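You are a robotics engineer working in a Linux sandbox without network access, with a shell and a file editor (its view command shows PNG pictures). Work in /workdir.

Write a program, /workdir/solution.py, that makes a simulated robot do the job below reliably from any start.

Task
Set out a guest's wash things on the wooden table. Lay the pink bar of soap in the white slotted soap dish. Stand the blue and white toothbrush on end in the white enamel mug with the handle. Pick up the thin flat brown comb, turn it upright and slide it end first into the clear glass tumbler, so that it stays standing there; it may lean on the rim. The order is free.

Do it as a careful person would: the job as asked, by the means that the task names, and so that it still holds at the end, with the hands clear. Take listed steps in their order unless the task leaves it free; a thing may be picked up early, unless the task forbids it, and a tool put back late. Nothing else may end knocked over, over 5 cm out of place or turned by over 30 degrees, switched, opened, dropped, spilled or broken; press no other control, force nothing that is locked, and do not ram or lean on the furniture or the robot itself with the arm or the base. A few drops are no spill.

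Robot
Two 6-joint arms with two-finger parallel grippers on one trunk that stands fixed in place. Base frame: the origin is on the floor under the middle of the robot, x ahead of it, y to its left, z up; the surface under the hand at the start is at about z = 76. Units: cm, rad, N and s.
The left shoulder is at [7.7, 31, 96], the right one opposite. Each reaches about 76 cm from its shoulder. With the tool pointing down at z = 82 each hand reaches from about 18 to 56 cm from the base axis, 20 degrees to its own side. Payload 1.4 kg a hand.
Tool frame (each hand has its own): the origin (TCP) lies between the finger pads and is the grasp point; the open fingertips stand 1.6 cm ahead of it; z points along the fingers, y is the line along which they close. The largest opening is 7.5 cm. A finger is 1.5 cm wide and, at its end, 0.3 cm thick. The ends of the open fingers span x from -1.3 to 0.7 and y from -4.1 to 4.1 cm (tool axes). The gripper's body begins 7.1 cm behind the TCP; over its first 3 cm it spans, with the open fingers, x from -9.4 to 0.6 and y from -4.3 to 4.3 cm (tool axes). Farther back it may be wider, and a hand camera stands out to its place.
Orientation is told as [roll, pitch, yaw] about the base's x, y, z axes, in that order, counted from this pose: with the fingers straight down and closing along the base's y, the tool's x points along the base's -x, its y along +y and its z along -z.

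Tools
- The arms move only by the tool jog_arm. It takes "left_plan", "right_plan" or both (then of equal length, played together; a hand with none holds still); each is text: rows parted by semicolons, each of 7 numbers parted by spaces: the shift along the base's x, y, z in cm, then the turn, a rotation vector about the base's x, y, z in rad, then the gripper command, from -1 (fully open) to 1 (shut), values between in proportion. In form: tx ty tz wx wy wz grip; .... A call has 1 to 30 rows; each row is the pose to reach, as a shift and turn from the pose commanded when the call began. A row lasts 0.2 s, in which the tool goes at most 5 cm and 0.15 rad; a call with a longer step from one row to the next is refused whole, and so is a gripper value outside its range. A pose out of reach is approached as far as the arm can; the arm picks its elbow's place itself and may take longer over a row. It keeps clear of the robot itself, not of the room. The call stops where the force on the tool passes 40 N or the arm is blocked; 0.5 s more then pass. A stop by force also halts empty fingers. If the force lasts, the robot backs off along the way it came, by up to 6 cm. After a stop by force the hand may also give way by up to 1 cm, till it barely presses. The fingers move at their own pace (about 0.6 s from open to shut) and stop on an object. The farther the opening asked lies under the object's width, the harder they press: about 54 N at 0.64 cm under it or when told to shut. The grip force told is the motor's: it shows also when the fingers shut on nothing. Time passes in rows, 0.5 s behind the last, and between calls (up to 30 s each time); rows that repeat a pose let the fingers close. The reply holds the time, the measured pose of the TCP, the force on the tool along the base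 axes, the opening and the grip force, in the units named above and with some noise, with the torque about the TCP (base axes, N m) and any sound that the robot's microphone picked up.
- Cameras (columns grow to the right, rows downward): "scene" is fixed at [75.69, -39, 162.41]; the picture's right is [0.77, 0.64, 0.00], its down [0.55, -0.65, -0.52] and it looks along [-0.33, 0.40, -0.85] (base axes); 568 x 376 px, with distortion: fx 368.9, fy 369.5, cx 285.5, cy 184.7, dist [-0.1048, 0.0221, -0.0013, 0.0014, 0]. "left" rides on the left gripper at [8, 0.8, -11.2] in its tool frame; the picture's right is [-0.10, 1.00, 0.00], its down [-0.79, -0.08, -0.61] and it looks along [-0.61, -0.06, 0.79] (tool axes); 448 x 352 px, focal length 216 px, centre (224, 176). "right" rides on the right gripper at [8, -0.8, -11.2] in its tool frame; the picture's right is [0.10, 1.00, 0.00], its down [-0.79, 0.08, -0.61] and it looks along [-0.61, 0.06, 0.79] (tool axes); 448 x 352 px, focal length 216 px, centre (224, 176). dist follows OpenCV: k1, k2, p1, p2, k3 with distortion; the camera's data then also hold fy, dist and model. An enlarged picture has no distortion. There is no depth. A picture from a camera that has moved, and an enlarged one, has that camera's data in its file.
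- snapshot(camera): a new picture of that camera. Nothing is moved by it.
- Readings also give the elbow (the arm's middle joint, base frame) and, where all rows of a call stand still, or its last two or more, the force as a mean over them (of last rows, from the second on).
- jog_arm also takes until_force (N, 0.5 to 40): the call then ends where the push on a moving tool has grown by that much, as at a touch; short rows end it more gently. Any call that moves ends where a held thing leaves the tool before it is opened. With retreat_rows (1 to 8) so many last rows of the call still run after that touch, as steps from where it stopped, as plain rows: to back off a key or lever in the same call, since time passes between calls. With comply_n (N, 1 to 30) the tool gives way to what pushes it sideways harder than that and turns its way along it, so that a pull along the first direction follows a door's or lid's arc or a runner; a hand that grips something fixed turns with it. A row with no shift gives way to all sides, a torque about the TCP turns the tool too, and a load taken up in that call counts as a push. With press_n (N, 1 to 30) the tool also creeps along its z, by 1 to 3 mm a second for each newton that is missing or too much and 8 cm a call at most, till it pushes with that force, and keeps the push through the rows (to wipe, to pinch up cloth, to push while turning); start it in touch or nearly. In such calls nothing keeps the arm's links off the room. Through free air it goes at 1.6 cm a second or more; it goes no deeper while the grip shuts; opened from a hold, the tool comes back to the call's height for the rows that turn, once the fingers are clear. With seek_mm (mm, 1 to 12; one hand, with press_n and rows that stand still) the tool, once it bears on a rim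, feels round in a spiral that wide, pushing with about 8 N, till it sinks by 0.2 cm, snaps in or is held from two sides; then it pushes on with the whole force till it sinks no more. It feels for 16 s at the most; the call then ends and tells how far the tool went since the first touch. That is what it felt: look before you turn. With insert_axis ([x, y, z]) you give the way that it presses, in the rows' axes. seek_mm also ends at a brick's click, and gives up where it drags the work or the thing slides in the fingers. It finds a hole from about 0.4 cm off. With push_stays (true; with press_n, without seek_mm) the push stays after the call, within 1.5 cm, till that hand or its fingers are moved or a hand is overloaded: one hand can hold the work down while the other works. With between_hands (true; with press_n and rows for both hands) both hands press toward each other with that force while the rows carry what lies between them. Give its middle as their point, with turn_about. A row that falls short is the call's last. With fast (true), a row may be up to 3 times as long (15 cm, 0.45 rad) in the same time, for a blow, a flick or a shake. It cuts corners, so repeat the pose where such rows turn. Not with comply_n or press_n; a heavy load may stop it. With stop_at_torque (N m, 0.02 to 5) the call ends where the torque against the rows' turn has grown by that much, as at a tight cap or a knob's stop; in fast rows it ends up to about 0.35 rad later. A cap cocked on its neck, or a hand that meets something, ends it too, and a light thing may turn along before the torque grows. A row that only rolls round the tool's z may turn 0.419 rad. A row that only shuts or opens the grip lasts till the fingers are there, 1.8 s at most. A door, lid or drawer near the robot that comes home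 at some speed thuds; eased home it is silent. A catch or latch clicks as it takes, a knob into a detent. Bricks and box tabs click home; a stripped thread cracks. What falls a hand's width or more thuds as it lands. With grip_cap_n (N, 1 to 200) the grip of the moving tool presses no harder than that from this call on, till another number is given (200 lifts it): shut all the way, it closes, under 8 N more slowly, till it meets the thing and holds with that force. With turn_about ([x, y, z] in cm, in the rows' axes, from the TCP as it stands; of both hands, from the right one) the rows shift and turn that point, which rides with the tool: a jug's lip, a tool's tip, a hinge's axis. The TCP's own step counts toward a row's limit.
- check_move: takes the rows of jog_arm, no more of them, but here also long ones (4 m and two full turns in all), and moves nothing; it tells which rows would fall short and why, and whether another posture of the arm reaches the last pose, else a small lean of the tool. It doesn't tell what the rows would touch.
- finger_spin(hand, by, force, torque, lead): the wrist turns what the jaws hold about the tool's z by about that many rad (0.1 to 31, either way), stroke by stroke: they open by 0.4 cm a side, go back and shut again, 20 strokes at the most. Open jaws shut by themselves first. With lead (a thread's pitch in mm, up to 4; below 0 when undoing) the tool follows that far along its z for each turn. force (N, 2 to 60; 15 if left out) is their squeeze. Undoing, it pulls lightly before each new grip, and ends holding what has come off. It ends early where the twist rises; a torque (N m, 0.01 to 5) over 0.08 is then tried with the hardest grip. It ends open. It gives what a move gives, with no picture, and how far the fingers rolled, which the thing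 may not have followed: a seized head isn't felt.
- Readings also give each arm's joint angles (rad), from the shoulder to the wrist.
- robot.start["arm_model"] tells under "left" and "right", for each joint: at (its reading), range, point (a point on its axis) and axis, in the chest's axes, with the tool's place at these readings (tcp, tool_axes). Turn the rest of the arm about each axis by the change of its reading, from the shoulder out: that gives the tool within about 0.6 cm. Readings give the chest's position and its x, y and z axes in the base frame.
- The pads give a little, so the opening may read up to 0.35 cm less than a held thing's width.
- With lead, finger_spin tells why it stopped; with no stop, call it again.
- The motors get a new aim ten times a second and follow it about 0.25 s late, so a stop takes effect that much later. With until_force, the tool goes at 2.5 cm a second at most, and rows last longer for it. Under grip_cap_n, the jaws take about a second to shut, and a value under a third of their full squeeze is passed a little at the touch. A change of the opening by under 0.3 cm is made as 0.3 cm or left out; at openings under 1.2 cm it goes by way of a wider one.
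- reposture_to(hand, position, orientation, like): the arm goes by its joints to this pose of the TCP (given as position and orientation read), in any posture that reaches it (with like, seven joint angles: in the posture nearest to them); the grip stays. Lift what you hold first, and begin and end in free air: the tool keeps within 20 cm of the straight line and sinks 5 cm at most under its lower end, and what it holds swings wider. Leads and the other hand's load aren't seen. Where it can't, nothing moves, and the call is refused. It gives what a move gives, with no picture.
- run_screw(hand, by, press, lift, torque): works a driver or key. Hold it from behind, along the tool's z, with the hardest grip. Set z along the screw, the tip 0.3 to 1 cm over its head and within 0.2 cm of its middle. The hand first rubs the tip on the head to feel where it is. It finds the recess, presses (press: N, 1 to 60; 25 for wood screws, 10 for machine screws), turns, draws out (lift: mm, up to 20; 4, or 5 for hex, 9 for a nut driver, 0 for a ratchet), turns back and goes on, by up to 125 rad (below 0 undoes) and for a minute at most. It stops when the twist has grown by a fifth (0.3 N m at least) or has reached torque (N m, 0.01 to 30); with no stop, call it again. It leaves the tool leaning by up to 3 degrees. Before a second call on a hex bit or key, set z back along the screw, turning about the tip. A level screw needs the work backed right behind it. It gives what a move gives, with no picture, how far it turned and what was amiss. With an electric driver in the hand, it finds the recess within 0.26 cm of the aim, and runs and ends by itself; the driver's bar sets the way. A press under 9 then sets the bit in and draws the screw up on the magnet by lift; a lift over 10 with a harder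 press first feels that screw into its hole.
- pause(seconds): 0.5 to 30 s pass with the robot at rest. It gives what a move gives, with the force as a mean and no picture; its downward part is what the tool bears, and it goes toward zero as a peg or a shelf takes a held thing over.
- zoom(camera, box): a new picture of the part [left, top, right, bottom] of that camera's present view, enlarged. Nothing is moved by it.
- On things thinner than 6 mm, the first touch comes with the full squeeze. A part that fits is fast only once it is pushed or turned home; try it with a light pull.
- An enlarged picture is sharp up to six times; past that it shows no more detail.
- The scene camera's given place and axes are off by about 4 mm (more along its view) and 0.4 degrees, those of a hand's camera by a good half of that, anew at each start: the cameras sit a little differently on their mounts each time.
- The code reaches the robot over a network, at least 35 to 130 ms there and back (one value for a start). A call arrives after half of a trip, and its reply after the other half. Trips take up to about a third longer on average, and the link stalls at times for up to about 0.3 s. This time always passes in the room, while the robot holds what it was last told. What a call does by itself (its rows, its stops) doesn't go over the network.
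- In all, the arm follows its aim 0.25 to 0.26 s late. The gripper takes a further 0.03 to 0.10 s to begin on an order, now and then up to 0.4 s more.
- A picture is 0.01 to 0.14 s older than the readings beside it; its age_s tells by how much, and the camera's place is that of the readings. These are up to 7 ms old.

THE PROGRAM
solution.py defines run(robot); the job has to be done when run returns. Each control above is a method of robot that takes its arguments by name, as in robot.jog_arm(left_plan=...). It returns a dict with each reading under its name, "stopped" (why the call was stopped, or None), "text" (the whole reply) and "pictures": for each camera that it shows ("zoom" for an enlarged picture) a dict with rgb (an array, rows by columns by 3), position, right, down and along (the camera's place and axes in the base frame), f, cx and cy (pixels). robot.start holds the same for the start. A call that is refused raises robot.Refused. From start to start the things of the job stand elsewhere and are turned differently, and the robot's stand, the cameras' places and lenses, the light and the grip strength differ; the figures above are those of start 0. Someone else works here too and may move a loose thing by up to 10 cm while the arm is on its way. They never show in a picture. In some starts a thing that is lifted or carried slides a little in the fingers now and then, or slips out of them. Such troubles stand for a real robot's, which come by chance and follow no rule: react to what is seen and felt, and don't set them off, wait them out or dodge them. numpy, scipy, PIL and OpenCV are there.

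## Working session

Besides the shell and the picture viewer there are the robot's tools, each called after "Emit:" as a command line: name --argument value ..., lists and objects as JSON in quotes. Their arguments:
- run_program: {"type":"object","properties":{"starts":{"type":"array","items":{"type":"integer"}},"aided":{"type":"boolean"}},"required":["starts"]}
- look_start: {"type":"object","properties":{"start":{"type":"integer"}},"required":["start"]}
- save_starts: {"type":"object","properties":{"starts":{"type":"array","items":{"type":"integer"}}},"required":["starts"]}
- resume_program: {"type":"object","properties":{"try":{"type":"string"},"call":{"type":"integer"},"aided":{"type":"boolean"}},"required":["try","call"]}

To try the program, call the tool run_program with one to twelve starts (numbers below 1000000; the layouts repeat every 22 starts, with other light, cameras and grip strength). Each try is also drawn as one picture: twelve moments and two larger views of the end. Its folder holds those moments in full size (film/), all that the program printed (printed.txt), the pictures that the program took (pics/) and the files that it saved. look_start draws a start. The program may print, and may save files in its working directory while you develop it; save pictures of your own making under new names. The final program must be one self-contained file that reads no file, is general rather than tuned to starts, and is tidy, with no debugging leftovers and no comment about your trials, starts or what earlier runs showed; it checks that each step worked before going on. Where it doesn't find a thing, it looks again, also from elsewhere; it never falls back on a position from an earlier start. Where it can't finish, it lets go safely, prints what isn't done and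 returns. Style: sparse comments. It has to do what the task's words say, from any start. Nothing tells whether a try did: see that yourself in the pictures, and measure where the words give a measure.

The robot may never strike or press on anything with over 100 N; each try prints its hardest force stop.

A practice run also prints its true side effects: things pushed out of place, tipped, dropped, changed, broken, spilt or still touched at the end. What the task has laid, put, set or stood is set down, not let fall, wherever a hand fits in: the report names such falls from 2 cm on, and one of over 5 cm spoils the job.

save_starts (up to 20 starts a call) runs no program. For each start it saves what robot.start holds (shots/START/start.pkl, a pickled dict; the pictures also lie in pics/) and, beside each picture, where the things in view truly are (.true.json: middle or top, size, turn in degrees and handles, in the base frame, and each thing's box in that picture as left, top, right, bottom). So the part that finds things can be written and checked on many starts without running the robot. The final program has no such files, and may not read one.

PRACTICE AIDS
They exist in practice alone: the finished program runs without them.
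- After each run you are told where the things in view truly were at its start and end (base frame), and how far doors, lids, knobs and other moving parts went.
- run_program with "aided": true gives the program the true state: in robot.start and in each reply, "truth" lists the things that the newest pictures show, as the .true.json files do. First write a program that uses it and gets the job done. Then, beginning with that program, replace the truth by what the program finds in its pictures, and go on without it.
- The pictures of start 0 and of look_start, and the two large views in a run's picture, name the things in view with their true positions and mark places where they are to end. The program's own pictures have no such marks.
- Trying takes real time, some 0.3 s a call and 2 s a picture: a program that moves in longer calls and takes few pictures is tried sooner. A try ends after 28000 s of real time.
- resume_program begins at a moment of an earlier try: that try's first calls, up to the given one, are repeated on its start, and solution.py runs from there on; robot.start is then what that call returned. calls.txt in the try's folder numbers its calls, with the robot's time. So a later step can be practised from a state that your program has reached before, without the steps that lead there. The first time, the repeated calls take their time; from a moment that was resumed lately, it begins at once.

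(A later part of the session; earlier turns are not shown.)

```bash
cd /workdir && cat src/c_find.py src/d_fit.py
```

```text
# ---------------------------------------------------------------- finding things

SOAP = np.array([8.7, 5.7, 3.0])
DISH = np.array([12.5, 9.0, 2.4])
COMB = np.array([17.5, 4.0, 0.4])
BRUSH = np.array([19.0, 1.5, 1.2])
WOOD = np.float32([1.0, 0.735, 0.42])


class Look:
    """Views from one camera at one moment, with the gains that give the wood its usual colour."""

    def __init__(self, views, gains=None):
        self.views, self.gains = views, gains
        if gains is None:
            wood = np.concatenate([v.rgb[wood_mask(v.rgb) & (v.clear > 0)][::7] for v in views])
            colour = np.median(wood, 0) if len(wood) > 300 else 125 * WOOD
            self.gains = np.clip(WOOD * colour[0] / colour, 0.9, 1.1) / colour[0]


class Cues(dict):
    """Soft colour classes, edges and thin dark lines of a picture, each made when first asked for."""

    def __init__(self, rgb):
        super().__init__()
        self.rgb = blur(rgb, 0.8) + 0.02

    def __missing__(self, name):
        r, g, b = cv2.split(self.rgb)
        warmth, hue = (r - b) / r, (g - b) / np.maximum(r - b, 0.02)
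        if name == "pink":
            value = ramp((b - g) / r, -0.1, -0.02) * ramp((r - g) / r, 0.1, 0.18) * ramp(g / r, 0.42, 0.52)
        elif name == "white":
            value = ramp(warmth, 0.3, 0.17) * ramp(g, 0.45, 0.7) * ramp(abs(g - r) / r, 0.22, 0.12)
        elif name == "blue":
            value = ramp((b - r) / b, 0.05, 0.28) * ramp((b - g) / b, 0.05, 0.18) * ramp(b, 0.12, 0.25)
        elif name == "brown":
            value = ramp(warmth, 0.53, 0.42) * ramp(warmth, 0.06, 0.16) * ramp(r, 1.15, 0.9) * ramp(hue, 0.85, 0.65)
        elif name == "wood":
            value = ramp(warmth + 0.25 * ramp(r, 0.8, 1.2), 0.38, 0.52) * ramp(abs(hue - 0.55), 0.3, 0.2)
        else:
            kind = name.rsplit(" ", 1)[0]
            a, c, floor = self.slopes(kind, r, g, b)
            size = np.hypot(a, c) + floor
            self[kind + " 0"], self[kind + " 1"] = a / size, c / size
            return self[name]
        self[name] = value
        return value

    @staticmethod
    def slopes(kind, r, g, b):
        if kind == "line":
            level = blur(np.log(r + g), 0.8)
            xx, yy, xy = (cv2.Sobel(level, -1, *order, scale=0.25) for order in ((0, 2), (2, 0), (1, 1)))
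            darker = 2 * ramp(blur(r + g, 5), 0.45, 0.75) - 1  # a rim is lighter than a black ground
            return (xx - yy) * darker, 2 * xy * darker, 0.012
        if kind == "streak":
            x, y = (cv2.Sobel(np.log(r + g), -1, *order, scale=0.125) for order in ((0, 1), (1, 0)))
            return blur(x * x - y * y, 1.2), blur(2 * x * y, 1.2), 0.3 * blur(x * x + y * y, 1.2) + 2e-4
        level = {"pale edge": lambda: -np.log(b), "dull edge": lambda: np.log(np.maximum(r - b, 0) + 0.08),
                 "pink edge": lambda: (2 * g - r - b) / r}[kind]()
        return *(cv2.Sobel(blur(level, 0.8), -1, *order, scale=0.125) for order in ((0, 1), (1, 0))), 0.03


def outline(length, width, corner, count=72):
    """Evenly spread points on a rounded rectangle, and their outward normals."""
    angles = np.concatenate([np.linspace(k, k + 1, 12) for k in range(4)] + [[4]]) * np.pi / 2
    signs = np.repeat([(1, 1), (-1, 1), (-1, -1), (1, -1), (1, 1)], [12, 12, 12, 12, 1], 0)
    dense = signs * [length / 2 - corner, width / 2 - corner] + corner * np.c_[np.cos(angles), np.sin(angles)]
    way = np.r_[0, np.cumsum(norm(np.diff(dense, axis=0)))]
    at = (np.arange(count) + 0.5) * way[-1] / count
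    x, y, angles = (np.interp(at, way, values) for values in (*dense.T, angles))
    return np.c_[x, y], np.c_[np.cos(angles), np.sin(angles)]


def patch(x0, x1, half_width):
    return grid(np.linspace(x0, x1, int((x1 - x0) / 0.45) + 2),
                np.linspace(-half_width, half_width, int(half_width / 0.3) + 2))


def circle(radius):
    return outline(2 * radius, 2 * radius, radius)


class Pattern:
    """What a thing looks like in the plane at its height: colour regions, and edges or lines round it."""

    def __init__(self, height, period, least, regions, *contours):
        self.z, self.period, self.least = TABLE + height, period, least
        self.regions, self.contours = regions, contours

    def probes(self, yaw, with_contours=True):
        """(cue, points, weights) for the thing turned by yaw."""
        spin = np.array([[np.cos(yaw), np.sin(yaw)], [-np.sin(yaw), np.cos(yaw)]])
        out = [(cue, points @ spin, np.full(len(points), weight / len(points))) for cue, points, weight in self.regions]
        for kind, (points, normals), weight in self.contours * with_contours:
            angle = (np.arctan2(normals[:, 1], normals[:, 0]) + yaw) * (1 if kind.endswith("edge") else 2)
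            out += [(f"{kind} {i}", points @ spin, part(angle) * weight / len(points))
                    for i, part in enumerate((np.cos, np.sin))]
        return out


def glass_pattern():
    """A rim through which the ground looks as it does beside it."""
    inside, beside = np.r_[circle(3.2)[0], circle(1.8)[0]], circle(5.3)[0]
    return Pattern(9.1, 0, 0.6, [("white", inside, -0.3), ("white", beside, 0.3), ("wood", inside, 0.3),
                                 ("wood", beside, -0.3), ("pink", inside, -0.6), ("blue", circle(3.6)[0], -0.5)],
                   ("line", circle(3.89), 0.35), ("streak", circle(3.89), 0.9))


def brush_pattern():
    beside = np.r_[patch(-9, 9, 0) + [0, 1.5], patch(-9, 9, 0) - [0, 1.5]]
    return Pattern(0.6, 2 * np.pi, 0.6, [
        ("blue", patch(-6.8, -0.4, 0.35), 0.6), ("white", np.r_[patch(-9.1, -7.6, 0.2), patch(0.5, 9, 0.1)], 0.4),
        ("blue", np.r_[beside, patch(-9.5, -7.6, 0.2), patch(0.5, 4, 0.1)], -0.8), ("white", beside, -0.3)])


PATTERNS = {
    "soap": Pattern(1.6, np.pi, 0.6, [("pink", patch(-3.5, 3.5, 2.1), 0.8), ("pink", outline(11.5, 8.5, 3.5)[0], -0.8)],
                    ("pink edge", outline(8.8, 5.8, 2.0), 0.3)),
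    "dish": Pattern(DISH[2], np.pi, 0.8, [("white", patch(-5, 5, 3.3), 0.5), ("pink", patch(-5, 5, 3.3), 0.45),
                                          ("white", outline(15.5, 12, 4)[0], -0.5)],
                    ("pale edge", outline(12.5, 9.0, 2.4), 0.7)),
    "toothbrush": brush_pattern(),
    "comb": Pattern(0.3, np.pi, 0.66, [("brown", patch(-8.2, 8.2, 1.5), 0.5),
                                       ("brown", outline(19.3, 5.8, 1)[0], -0.5)],
                    ("dull edge", outline(17.5, 3.9, 0.4), 0.7)),
    "mug": Pattern(7.9, 0, 0.72, [("white", circle(3.7)[0], 0.2), ("wood", circle(3.4)[0], -0.4),
                                  ("blue", np.r_[circle(3.2)[0], circle(5.4)[0]], -0.6)], ("line", circle(4.33), 1.0)),
    "tumbler": glass_pattern(),
}


def evidence(pattern, looks, area):
    """The pattern's cues in its plane, averaged over the looks."""
    maps, total = {probe[0]: 0.0 for probe in pattern.probes(0.0)}, 0.0
    for look in looks:
        rgb, sharp = area.flatten(look.views, pattern.z)
        cues, weight = Cues(rgb * look.gains), cv2.erode(sharp, disc(5))
        maps = {name: value + cues[name] * weight for name, value in maps.items()}
        total = total + weight
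    return {name: value / np.maximum(total, 0.5) for name, value in maps.items()}


def candidates(pattern, maps, area, count):
    """The best places (x, y, yaw) of a search over the whole area."""
    step = 3 if pattern.period else 1
    cell, yaws = area.cell * step, np.arange(0, pattern.period or 0.1, 0.105)
    small = {name: blur(value, 0.4 * step)[::step, ::step].copy() for name, value in maps.items()}
    half, scores = int((11.0 if pattern.period else 6.0) / cell), []
    for yaw in yaws:
        kernels = {}
        for cue, points, weights in pattern.probes(yaw, step == 1):
            index = np.round(points / cell).astype(int) + half
            np.add.at(kernels.setdefault(cue, np.zeros((2 * half + 1,) * 2, np.float32)), tuple(index.T), weights)
        scores.append(sum(cv2.filter2D(small[cue], -1, kernel, borderType=cv2.BORDER_CONSTANT)
                          for cue, kernel in kernels.items()))
    best, which, out = np.max(scores, 0), np.argmax(scores, 0), []
    for _ in range(count):
        row, column = np.unravel_index(np.argmax(best), best.shape)
        out.append(np.r_[area.low + cell * np.array([row, column]), yaws[which[row, column]]])
        cv2.circle(best, (int(column), int(row)), int(1.5 / cell), -9.0, -1)
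    return out


def polish(pattern, maps, area, place):
    """Climb to the best score near a place."""
    for size in (0.25, 0.25, 0.1, 0.04):
        steps = grid(*[np.arange(-4, 5) * size] * 2)
        yaws = place[2] + (np.arange(-4, 5) * size / 7 if pattern.period else np.zeros(1))
        scores = np.array([sum(cv2.remap(maps[cue], area.pixels(points + (place[:2] + steps)[:, None]), None,
                                         cv2.INTER_LINEAR) @ weights for cue, points, weights in pattern.probes(yaw))
                           for yaw in yaws]) - 0.005 * norm(steps)
        i, j = np.unravel_index(np.argmax(scores), scores.shape)
        place = np.r_[place[:2] + steps[j], yaws[i]]
    return float(scores[i, j]), place


def search(name, looks, near=None, radius=20.0, taken=()):
    """Score and place (x, y, yaw) of the best match for a thing that lies or stands on the table."""
    pattern = PATTERNS[name]
    low, high = np.array([13.0, -52.0]), np.array([80.0, 50.0])
    if near is not None:
        near = np.clip(near, low, high)
        low, high = np.maximum(near - radius, low), np.minimum(near + radius, high)
    area = Area(low, high, 0.15)
    maps = evidence(pattern, looks, area)
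    found = [polish(pattern, maps, area, place) for place in candidates(pattern, maps, area, 4)]
    return max(((score * all(norm(place[:2] - spot) > 5 for spot in taken), place) for score, place in found),
               key=lambda match: match[0])


# ---------------------------------------------------------------- poses of things off the table

# A contour runs through points in the thing's plane, lies `radius` outside them and shows in the cue.
Contour = namedtuple("Contour", "cue weight points normals radius")


def flanks(cue, weight, xs, ys, radius=0.0):
    """The two sides of a long part whose half width is ys at xs."""
    x = np.linspace(xs[0], xs[-1], int((xs[-1] - xs[0]) / 0.5) + 2)
    normals = np.repeat([(0, 1), (0, -1)], len(x), 0)
    return Contour(cue, weight, np.c_[np.r_[x, x], np.tile(np.interp(x, xs, ys), 2) * normals[:, 1]], normals, radius)


def stroke(cue, weight, start, end, normal):
    points = np.linspace(start, end, int(norm(np.subtract(end, start)) / 0.5) + 4)
    return Contour(cue, weight, points, np.tile(normal, (len(points), 1)), 0.0)


def comb_contours(spine):
    def along(cue, weight, y, normal):
        return stroke(cue, weight, (-8.5, y * spine), (8.5, y * spine), normal)

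    return [along("edge", 0.3, 1.97, (0, 1)), along("teeth", 0.25, -1.95, (0, -spine)),
            along("teeth", 0.2, 0.27, (0, spine)), along("stripes", 0.25, -0.85, (0, 1)),
            *(stroke("edge", 0.08, (x, -1.7), (x, 1.7), (1, 0)) for x in (8.75, -8.75))]


HANDLE = [-7.0, -4.5, -2.5, -0.3], [0.2, 0.23, 0.17, 0.02], 0.52
NECK = [0.2, 5.0, 6.5, 9.0], [0.12, 0.0, 0.24, 0.24], 0.37
SHAPES = {
    "soap": [[Contour(cue, 0.5, *outline(5.45, 2.3, 0.55, 48), 1.65) for cue in ("pink", "edge")]],
    "toothbrush": [[flanks("blue", 0.2, *HANDLE), flanks("edge", 0.35, *HANDLE),
                    flanks("white", 0.1, *NECK), flanks("edge", 0.15, *NECK),
                    flanks("white", 0.06, [-9.0, -7.4], [0.1, 0.2], 0.5),
                    stroke("blue", 0.1, (-0.1, -0.3), (-0.1, 0.3), (1, 0)),
                    stroke("blue", 0.05, (-7.2, -0.4), (-7.2, 0.4), (-1, 0)),
                    stroke("white", 0.04, (-9.5, -0.3), (-9.5, 0.3), (-1, 0))]],
    "comb": [comb_contours(1), comb_contours(-1)],
}


class Edges(dict):
    """For a cue and a blur, a map of the direction (complex) and strength of the contours in a view."""

    def __init__(self, view, gains):
        super().__init__()
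        self.view, self.cues = view, Cues(view.rgb * gains)
        level = blur(np.sqrt(view.rgb * gains + 0.02), 0.6)
        slope = self.slope(level)
        self.doubled, self.power = (slope ** 2).sum(-1), (abs(slope) ** 2).sum(-1)

    @staticmethod
    def slope(image):
        return cv2.Scharr(image, -1, 1, 0, scale=1 / 32) + 1j * cv2.Scharr(image, -1, 0, 1, scale=1 / 32)

    def __missing__(self, key):
        cue, sigma = key
        if cue in ("edge", "stripes"):
            doubled = np.dstack([self.doubled.real, self.doubled.imag]).astype(np.float32)
            power = blur(self.power.astype(np.float32), 2.0)[..., None]
            gain = (0.4 * sigma + 0.3) / (power + 4e-4) if cue == "edge" else -1 / (power + 1e-3)
            value = blur(doubled * gain, sigma)
        else:
            slope = self.slope(blur(self.cues[cue], sigma)) * -2.5 * np.hypot(sigma, 1.0)
            value = np.dstack([slope.real, slope.imag]).astype(np.float32)
        self[key] = value
        return value

    def score(self, contours, poses, sigma, above):
        """How well the contours show for each pose, and the share of them that lies in the picture."""
        view, total, share = self.view, 0.0, 0.0
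        eye = inverse(poses)[:, None, :3] @ view.camera[:, 3]
        for cue, weight, points, normals, radius in contours:
            points = np.pad(points, ((0, 0), (0, 1)))
            ray = points - eye
            out = np.cross(np.c_[-normals[:, 1], normals[:, 0], 0 * normals[:, 0]], ray) * np.sign(ray[..., 2:])
            length = norm(out) / norm(ray)
            out /= norm(out)[..., None] + 1e-9
            (uv, depth), (beyond, _) = (view.project(apply(poses, points + out * r)) for r in (radius, radius + 0.1))
            length *= cv2.remap(view.sight, uv.astype(np.float32), None, cv2.INTER_NEAREST) > depth
            length *= apply(poses, points)[..., 2] > above
            way = (beyond - uv) @ [1, 1j]
            way /= abs(way) + 1e-9

            def sample(kind, away=0.0, twice=True):
                at = uv + away * np.dstack([way.real, way.imag])
                value = cv2.remap(self[kind, sigma], at.astype(np.float32), None, cv2.INTER_LINEAR) @ [1, 1j]
                return (value.conj() * way ** (1 + twice)).real

            if cue == "teeth":
                value = np.maximum(sample("stripes", -1.0 - sigma), 0) - np.maximum(sample("stripes", 1.0 + sigma), 0)
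            else:
                value = sample(cue, twice=cue in ("edge", "stripes"))
            total += weight * (np.clip(value, -0.3, 1.0) * length).mean(1)
            share += weight * length.mean(1)
        return total / (share + 0.1), share


def fit(name, looks, nominal, pivot, spread, seeds=None, above=0.0, more=()):
    """The match (0 to 1) and the pose that fit best; spread is how far it may shift and turn in the frame pivot."""
    near = apply(nominal, BALLS[name][0])
    edges = [Edges(view, look.gains) for look in looks if look for view in look.views if view.shows(near).any()]
    if not edges:
        return 0.0, nominal
    random, found = np.random.default_rng(0), []

    def poses(steps):
        return pivot @ from_vector(steps) @ inverse(pivot) @ nominal

    for shape in SHAPES[name]:
        contours = [*shape, *more]
        if seeds is None:
            steps = random.normal(size=(600, 6)) * spread * random.uniform(0.1, 1.4, (600, 1))
        else:
            steps = difference(inverse(pivot) @ seeds @ inverse(nominal) @ pivot, np.eye(4))
        weights = np.array([e.score(contours, poses(steps[::7]), 3, above)[1].mean() for e in edges])
        for sigma, size in zip((5, 5, 3, 3, 3, 1.5, 1.5, 1.5, 0.8, 0.8, 0.8, 0.8, 0.8), 0.35 * 0.77 ** np.arange(13)):
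            scores = weights @ [e.score(contours, poses(steps), sigma, above)[0] for e in edges]
            order = np.argsort(0.006 * ((steps / spread) ** 2).sum(1) - scores)[:20]
            best, (a, b) = steps[order], random.integers(0, 20, (2, 200))
            noise = random.normal(size=(200, 6)) * np.minimum(spread, [0.8, 0.8, 0.8, 0.15, 0.15, 0.25]) * size
            leaps = 0.4 * (best[a] - best[b]) * random.integers(0, 2, (200, 1))
            steps = np.r_[best, np.repeat(best, 10, 0) + leaps + noise]
        found.append((scores[order[0]] / max(weights.sum(), 0.3), poses(best[0])))
    return max(found, key=lambda f: f[0])


def fit_on_table(name, looks, where):
    more = [Contour("brown", 0.9, *outline(17.5, 3.9, 0.4), 0.0)] if name == "comb" else []
    spread = np.array([0.6, 0.5, 0.04, 0.01, 0.004, 0.2 if name == "soap" else 0.05])
    return fit(name, looks, where, where, spread, more=more)


def fit_in_hand(name, looks, tool, held):
    """Small slides are the rule; a wide search over slides and swings between the pads has to match better."""
    pads = tool @ shift(z=1.0)
    score, where = fit(name, looks, tool @ held, pads, np.array([0.7, 0.12, 0.25, 0.025, 0.2, 0.025]))
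    swing, along, across = np.r_[grid(np.arange(-1.2, 1.21, 0.06), np.arange(-3.6, 3.7, 0.6), [-1.2, -0.6, 0, 0.5]),
                                 grid([-0.05, 0, 0.05], np.arange(-0.5, 0.5, 0.02) * SIZES[name][0], [0])].T
    seeds = pads @ turn("y", swing) @ shift(z=across - 1.0) @ held @ shift(along)
    wide = fit(name, looks, tool @ held, pads, np.array([3.5, 0.12, 1.8, 0.025, 0.6, 0.025]), seeds)
    score, where = wide if wide[0] > score + 0.04 else (score, where)
    return score, inverse(tool) @ where


def fit_let_go(name, looks, where):
    """The match, and how far a long thing that was let go upright has toppled to its side."""
    foot = where @ shift(-SIZES[name][0] / 2)
    seeds = foot @ turn("z", np.linspace(-0.2, 0.2, 41)) @ inverse(foot) @ where
    score, seen = fit(name, looks, where, foot, np.array([0.3, 0.4, 0.3, 0.15, 0.06, 0.15]), seeds)
    return score, (inverse(where) @ seen @ shift(2.5))[1, 3]


def fit_in_home(name, looks, home):
    floor = shift(*home[:2, 3], TABLE + FLOORS[HOMES[name]])
    if name == "soap":
        nominal = floor @ shift(z=SOAP[2] / 2) @ pose(rotation=home[:3, :3])
        return fit(name, looks, nominal, nominal, np.array([1.5, 1.2, 0.5, 0.15, 0.15, 0.25]))
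    upright = turn("y", -np.pi / 2) @ shift(SIZES[name][0] / 2)
    heading, tilt, skew = grid(np.arange(48) * np.pi / 24, np.radians(np.arange(0, 45, 4)),
                               [0, -0.15, 0.15, -0.3, 0.3]).T
    foot = np.maximum(-7.8 * np.tan(tilt), -2 * PLAY[name])
    seeds = floor @ turn("z", heading) @ shift(PLAY[name]) @ turn("z", skew) @ shift(foot) @ turn("y", tilt) @ upright
    spread = np.array([3.0, 3.0, 0.15, 0.8, 0.8, 9.0])
    return fit(name, looks, floor @ upright, floor, spread, seeds, TABLE + 9.0 * (name == "comb"))
```

```bash
cd /workdir && cat src/d_world.py src/e_arm.py
```

```text
# ---------------------------------------------------------------- obstacles

SIZES = {"soap": SOAP, "dish": DISH, "toothbrush": BRUSH, "comb": COMB,
         "mug": np.array([8.8, 8.8, 8.0]), "tumbler": np.array([8.0, 8.0, 9.2])}
HOMES = {"soap": "dish", "toothbrush": "mug", "comb": "tumbler"}
FLOORS = {"dish": 1.0, "mug": 0.4, "tumbler": 1.2}
BALLS = {"soap": (grid([-2.5, 0, 2.5], [-1.1, 1.1], [0]), 1.8),
         "toothbrush": (grid(np.linspace(-8.8, 8.8, 12), [0], [0]), 0.8),
         "comb": (grid(np.linspace(-8.1, 8.1, 10), [-1.3, 1.3], [0]), 0.8)}
MUG_HANDLE = 7.5
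PLATFORM = shift(2.0, 0.0, 82.7), np.array([28.2, 86.6, 6.2])
MAST = shift(0.0, 0.0, 120.0), np.array([7.0, 7.0, 80.0])


def resting(name, place):
    """Pose of the middle of a thing that rests on the table at (x, y, yaw)."""
    return shift(place[0], place[1], TABLE + SIZES[name][2] / 2) @ turn("z", place[2])


def box_distance(points, where, size):
    d = np.abs((points - where[:3, 3]) @ where[:3, :3]) - size / 2
    return norm(np.maximum(d, 0)) + np.minimum(d.max(-1), 0)


def prism_distance(sideways, points, height):
    """Distance to a solid that stands on the table, from the distance to its outline."""
    above = points[..., 2] - TABLE - height
    return np.hypot(np.maximum(sideways, 0), np.maximum(above, 0)) + np.minimum(np.maximum(sideways, above), 0)


def ball_distance(points, centres, radii):
    product = points @ np.swapaxes(centres, -1, -2)
    square = (points ** 2).sum(-1)[..., None] + (centres ** 2).sum(-1)[..., None, :] - 2 * product
    return (np.sqrt(np.maximum(square, 0)) - radii).min(-1)


def blocked(eyes, points, centres, radii):
    """The share of the points that the balls hide from each eye."""
    ray = (points - eyes[..., None, :])[..., None, :]
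    to_ball = (centres - eyes[..., None, :])[..., None, :, :]
    along = np.clip((to_ball * ray).sum(-1) / (ray ** 2).sum(-1), 0, 1)
    return (norm(along[..., None] * ray - to_ball) < radii).any(-1).mean(-1)


class World:
    """The six things of the job as simple solids, and all else on the table as a distance field."""

    def __init__(self):
        self.things, self.area = {}, Area(WORK_LOW, WORK_HIGH, 1.0)
        ahead = self.area.points(0)[..., 0]
        self.heights, self.top = np.select([ahead > 68, ahead > 14], [22.0, 9.5]), ahead > 18
        self.update(0.0)

    def update(self, margin):
        """Rebuild the field, taking the table to be bare within the margin round each known thing."""
        heights = self.heights.copy()
        for name in self.things:
            heights[self.distance_to(name, self.area.points(TABLE + 0.5)) < margin] = 0
        heights = ndimage.grey_opening(heights, 3)
        solid = np.arange(48) < heights[..., None]
        solid[0, 0, 0] = True
        self.field = ndimage.distance_transform_edt(~solid) - 1.0
        return heights

    def carve(self, looks):
        """Space is free wherever a camera sees bare wood through it."""
        levels = np.arange(0.0, 27.0, 1.5)
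        points = np.concatenate([self.area.points(TABLE + z) for z in levels])
        woods, seen = 0, 0
        for look in looks:
            masks = [cv2.morphologyEx((Cues(v.rgb * look.gains)["wood"] > 0.6) * v.clear, cv2.MORPH_CLOSE, disc(3))
                     for v in look.views]
            woods += np.any([v.sample(cv2.erode(m, disc(5)), points) > 0.9 for v, m in zip(look.views, masks)], 0)
            seen += np.any([v.sample(v.clear, self.area.points(TABLE)) > 0.9 for v in look.views], 0)
        woods = woods.reshape((len(levels),) + self.area.shape)
        woods[-1] = 1
        labels = ndimage.label(ndimage.binary_opening(woods[0], disc(7)))[0]
        wood = np.argwhere(labels == np.argmax(np.bincount(labels.ravel())[1:]) + 1)[:, ::-1]
        top = np.zeros(self.area.shape, np.uint8)
        cv2.fillConvexPoly(top, cv2.convexHull(np.r_[wood, wood + [0, 30]].astype(np.int32)), 1)
        self.top = ndimage.binary_erosion(top, iterations=2, border_value=1) & (self.area.points(0)[..., 0] > 18)
        self.heights = np.maximum(levels[np.argmax(woods > 0, 0)], 4.0 * (woods[0] < 0.3 * seen)) * self.top
        self.heights = self.update(3.0)

    def distance_to(self, name, points):
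        if name == "table":
            return points[..., 2] - TABLE
        where, size = self.things[name], SIZES[name]
        if name == "dish":
            return prism_distance(box_distance(points, where, size - [4.8, 4.8, -999]) - 2.4, points, size[2])
        if name in FLOORS:
            radial = norm(points[..., :2] - where[:2, 3])
            body = prism_distance(radial - size[0] / 2, points, size[2])
            handle = prism_distance(radial - MUG_HANDLE, points, size[2] - 0.9) if name == "mug" else np.inf
            return np.minimum(body, handle)
        return box_distance(points, where, size)

    def distance(self, points, skip=()):
        index = np.moveaxis(points - [*self.area.low, TABLE + 0.5], -1, 0)
        out = ndimage.map_coordinates(self.field, index, order=1, mode="nearest")
        out = np.hypot(np.maximum(out, 0), np.maximum(-index[0], 0)) + np.minimum(out, 0)
        for name in {"table", *self.things} - set(skip):
            out = np.minimum(out, self.distance_to(name, points))
        return out


# ---------------------------------------------------------------- moving the arms

PARK = np.array([-1.45, -0.15, 1.85, 1.2, np.pi / 2, 0.0])
JOINT_COST = np.array([1.0, 1.0, 0.8, 0.5, 0.5, 0.3])
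ROW_LIMIT = 30


class Arm:
    def __init__(self, rig, name):
        self.rig, self.name, self.side = rig, name, SIDES[name]
        self.calibration = Calibration(self.side)
        self.aim, self.opening = self.read(), min(self.gap, FULL_GAP)
        self.shunned = []  # tool poses at which something went wrong
        self.load = None  # name and pose in the tool frame of the thing that is held

    def read(self):
        position, angles = (self.rig.reading[f"{self.name}_{key}"] for key in ("position", "orientation"))
        return pose(position, Rotation.from_euler("xyz", angles).as_matrix()) @ DOWN

    @property
    def q(self):
        return solve(self.side, self.read())[0]

    @property
    def tool(self):
        return self.calibration.tool(self.q)

    @property
    def gap(self):
        return self.rig.reading[self.name + "_finger_gap"]

    def balls(self, q, gap, load=None):
        """Centres and radii in the map: first the links, then the hand, then the load."""
        tool, links, link_radii = chain(self.side, q + self.calibration.offsets)
        hand, hand_radii = hand_balls(gap)
        centres, radii = [links, apply(tool, hand)], [link_radii, hand_radii]
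        if load:
            points, radius = BALLS[load[0]]
            centres.append(apply(tool @ load[1], points))
            radii.append(np.full(len(points), radius))
        return apply(self.calibration.frame, np.concatenate(centres, -2)), np.concatenate(radii)

    def clearance(self, q, gap, load=None, touch=()):
        """Free space round each ball of the arm and its load; fingertips and load may meet what is in touch."""
        centres, radii = self.balls(q, gap, load)
        world, bulky = self.rig.world, np.flatnonzero(radii[:HAND_END] > 1.0)
        skip = load[:1] if load else ()
        free = world.distance(centres, (*skip, *touch))
        for name in {"table", *world.things} & set(touch):
            free[..., bulky] = np.minimum(free[..., bulky], world.distance_to(name, centres[..., bulky, :]) + 0.5)
        for where, size in (PLATFORM, MAST):
            free = np.minimum(free, box_distance(centres, self.calibration.frame @ where, size))
        as_read = box_distance(apply(chain(self.side, q)[0], hand_balls(gap)[0]), *PLATFORM) - 0.3
        free[..., LINK_BALLS:HAND_END] = np.minimum(free[..., LINK_BALLS:HAND_END], as_read)
        other = self.rig.other(self)
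        theirs, their_radii = other.balls(other.q, other.gap, other.load)
        some = np.r_[:LINK_BALLS, LINK_BALLS:HAND_END - 4:5, HAND_END - 4, HAND_END:len(theirs):2]
        free = np.minimum(free, ball_distance(centres, theirs[some], their_radii[some] + 1.5))
        for first, links, extra in ((13, slice(6), 0.8), (LINK_BALLS, slice(6, 11), 0.0)):
            own = ball_distance(centres[..., first:, :], centres[..., links, :], radii[links] + extra)
            free[..., first:] = np.minimum(free[..., first:], own)
        free[..., :2] = np.inf
        return free - radii

    def route(self, goal, margin=2.5):
        """Joint angles that lead to the goal through free space, or None."""
        def clearance(q):
            return self.clearance(q, max(self.gap, self.opening), self.load)

        start = self.q
        needed = np.minimum(margin, clearance(np.array([start, goal])).min(0) - 0.15)
        random = np.random.default_rng(0)
        for count, spread in ((0, 0.0), (120, 0.3), (250, 0.7)):
            vias = start + random.random((count, 1)) * (goal - start)
            vias += random.normal(size=(count, 6)) * random.uniform(0.3, 1.2, (count, 1)) * spread
            vias = vias[solve(self.side, chain(self.side, vias)[0])[1] > 0.05] if count else vias
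            vias = vias[((vias > JOINT_LOW) & (vias < JOINT_HIGH)).all(1)]
            nodes = np.vstack([start, goal, vias[(clearance(vias) > needed).all(1)] if count else vias])
            costs, tested = norm((nodes[:, None] - nodes) * JOINT_COST) + 0.05, {}
            while len(tested) < 400:
                before = csgraph.dijkstra(costs, indices=1, return_predecessors=True)[1]
                if before[0] < 0:
                    break
                legs = [(0, before[0])]
                while legs[-1][1] != 1:
                    legs.append((legs[-1][1], before[legs[-1][1]]))
                for i, j in legs:
                    if (i, j) not in tested:
                        tested[i, j] = np.linspace(nodes[i], nodes[j], int(costs[i, j] / 0.02) + 3)[1:]
                        if (clearance(tested[i, j]) < needed).any():
                            costs[i, j] = costs[j, i] = np.inf
                            break
                else:
                    return np.concatenate([tested[leg] for leg in legs])
        return None

    def send(self, poses, **options):
        """One call of jog_arm through poses as the motors read them; tells whether it ran through."""
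        rows = np.c_[difference(np.asarray(poses), self.aim), np.full(len(poses), 1 - 2 * self.opening / FULL_GAP)]
        plan = ";".join(" ".join(f"{value:.4f}" for value in row) for row in rows)
        reply = self.rig.call("jog_arm", **{self.name + "_plan": plan}, **options)
        short = re.search(rf"out of reach[^:]*: row [\d, ]*\b{len(poses)}\b", reply["text"])
        self.aim = self.read() if short or reply["stopped"] else poses[-1]
        return not reply["stopped"] and norm(difference(self.aim, poses[-1]) * np.repeat([1, 10], 3)) < 1.2

    def follow(self, path, step, **options):
        """Run along dense joint angles, by about step cm a row, with a soft start and stop."""
        poses = np.concatenate([[self.aim], chain(self.side, path)[0]])
        moves = difference(poses[1:], poses[:-1])
        lengths = np.maximum(norm(moves[:, :3]) / step, norm(moves[:, 3:]) / min(0.045 * step, 0.135))
        way = np.r_[0, np.cumsum(lengths + 1e-6)]
        rows = []
        for at in np.r_[np.linspace(0.4, way[-1] - 0.4, int(way[-1]) + 2) if way[-1] > 1 else [], way[-1]]:
            k = min(np.searchsorted(way, at, "right") - 1, len(moves) - 1)
            rows.append(displaced(poses[k], moves[k] * (at - way[k]) / (way[k + 1] - way[k])))
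        for first in range(0, len(rows), ROW_LIMIT):
            part = rows[first:first + ROW_LIMIT]
            if self.send(part, **options):
                continue
            if self.rig.reading["stopped"] or not self.send(between(self.aim, part[-1], 4)):
                raise Stopped(f"the {self.name} arm was stopped: {self.rig.reading['stopped'] or 'out of reach'}")

    def travel(self, goal):
        path = self.route(goal)
        path = self.route(goal, 1.0) if path is None else path
        if path is None:
            raise Trouble(f"there is no free way for the {self.name} arm")
        self.follow(path, 2.8 if self.load else 4.2)

    def line(self, *targets, step=1.5, **options):
        """Move the tool straight through the targets."""
        corners = [self.tool, *targets]
        legs = [between(a, b, int(norm(difference(a, b)) / 0.5) + 1) for a, b in zip(corners, corners[1:])]
        path, room = self.calibration.joints(np.concatenate(legs))
        if room.min() < -0.02:
            raise Trouble(f"the {self.name} arm does not reach there")
        self.follow(path, step, **options)

    def settle(self, target, within=0.12, rounds=4):
        """Make up for friction and sag until the readings show the target."""
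        wanted = chain(self.side, self.calibration.joints(target)[0])[0]
        for _ in range(rounds):
            error = np.clip(difference(wanted, self.read()), -np.repeat([1.5, 0.06], 3), np.repeat([1.5, 0.06], 3))
            if norm(error[:3]) < within and norm(error[3:]) < 0.07 * within:
                break
            if not self.send([displaced(self.aim, error)] * 2):
                break

    def rest(self):
        self.send([self.aim])

    def set_fingers(self, opening, **options):
        self.opening = float(np.clip(opening, 0.0, FULL_GAP))
        self.send([self.aim] * 3, **options)


class Rig:
    def __init__(self, robot):
        self.robot, self.reading, self.world = robot, robot.start, World()
        self.arms = [Arm(self, name) for name in SIDES]
        self.overview = View(self.call("snapshot", camera="scene")["pictures"]["scene"])

    def other(self, arm):
        return self.arms[arm is self.arms[0]]

    def call(self, tool, **arguments):
        try:
            reply = getattr(self.robot, tool)(**arguments)
        except self.robot.Refused as refusal:
            raise Trouble(f"{tool} was refused: {refusal}") from refusal
        if "left_position" in reply:
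            self.reading = reply
        return reply
```

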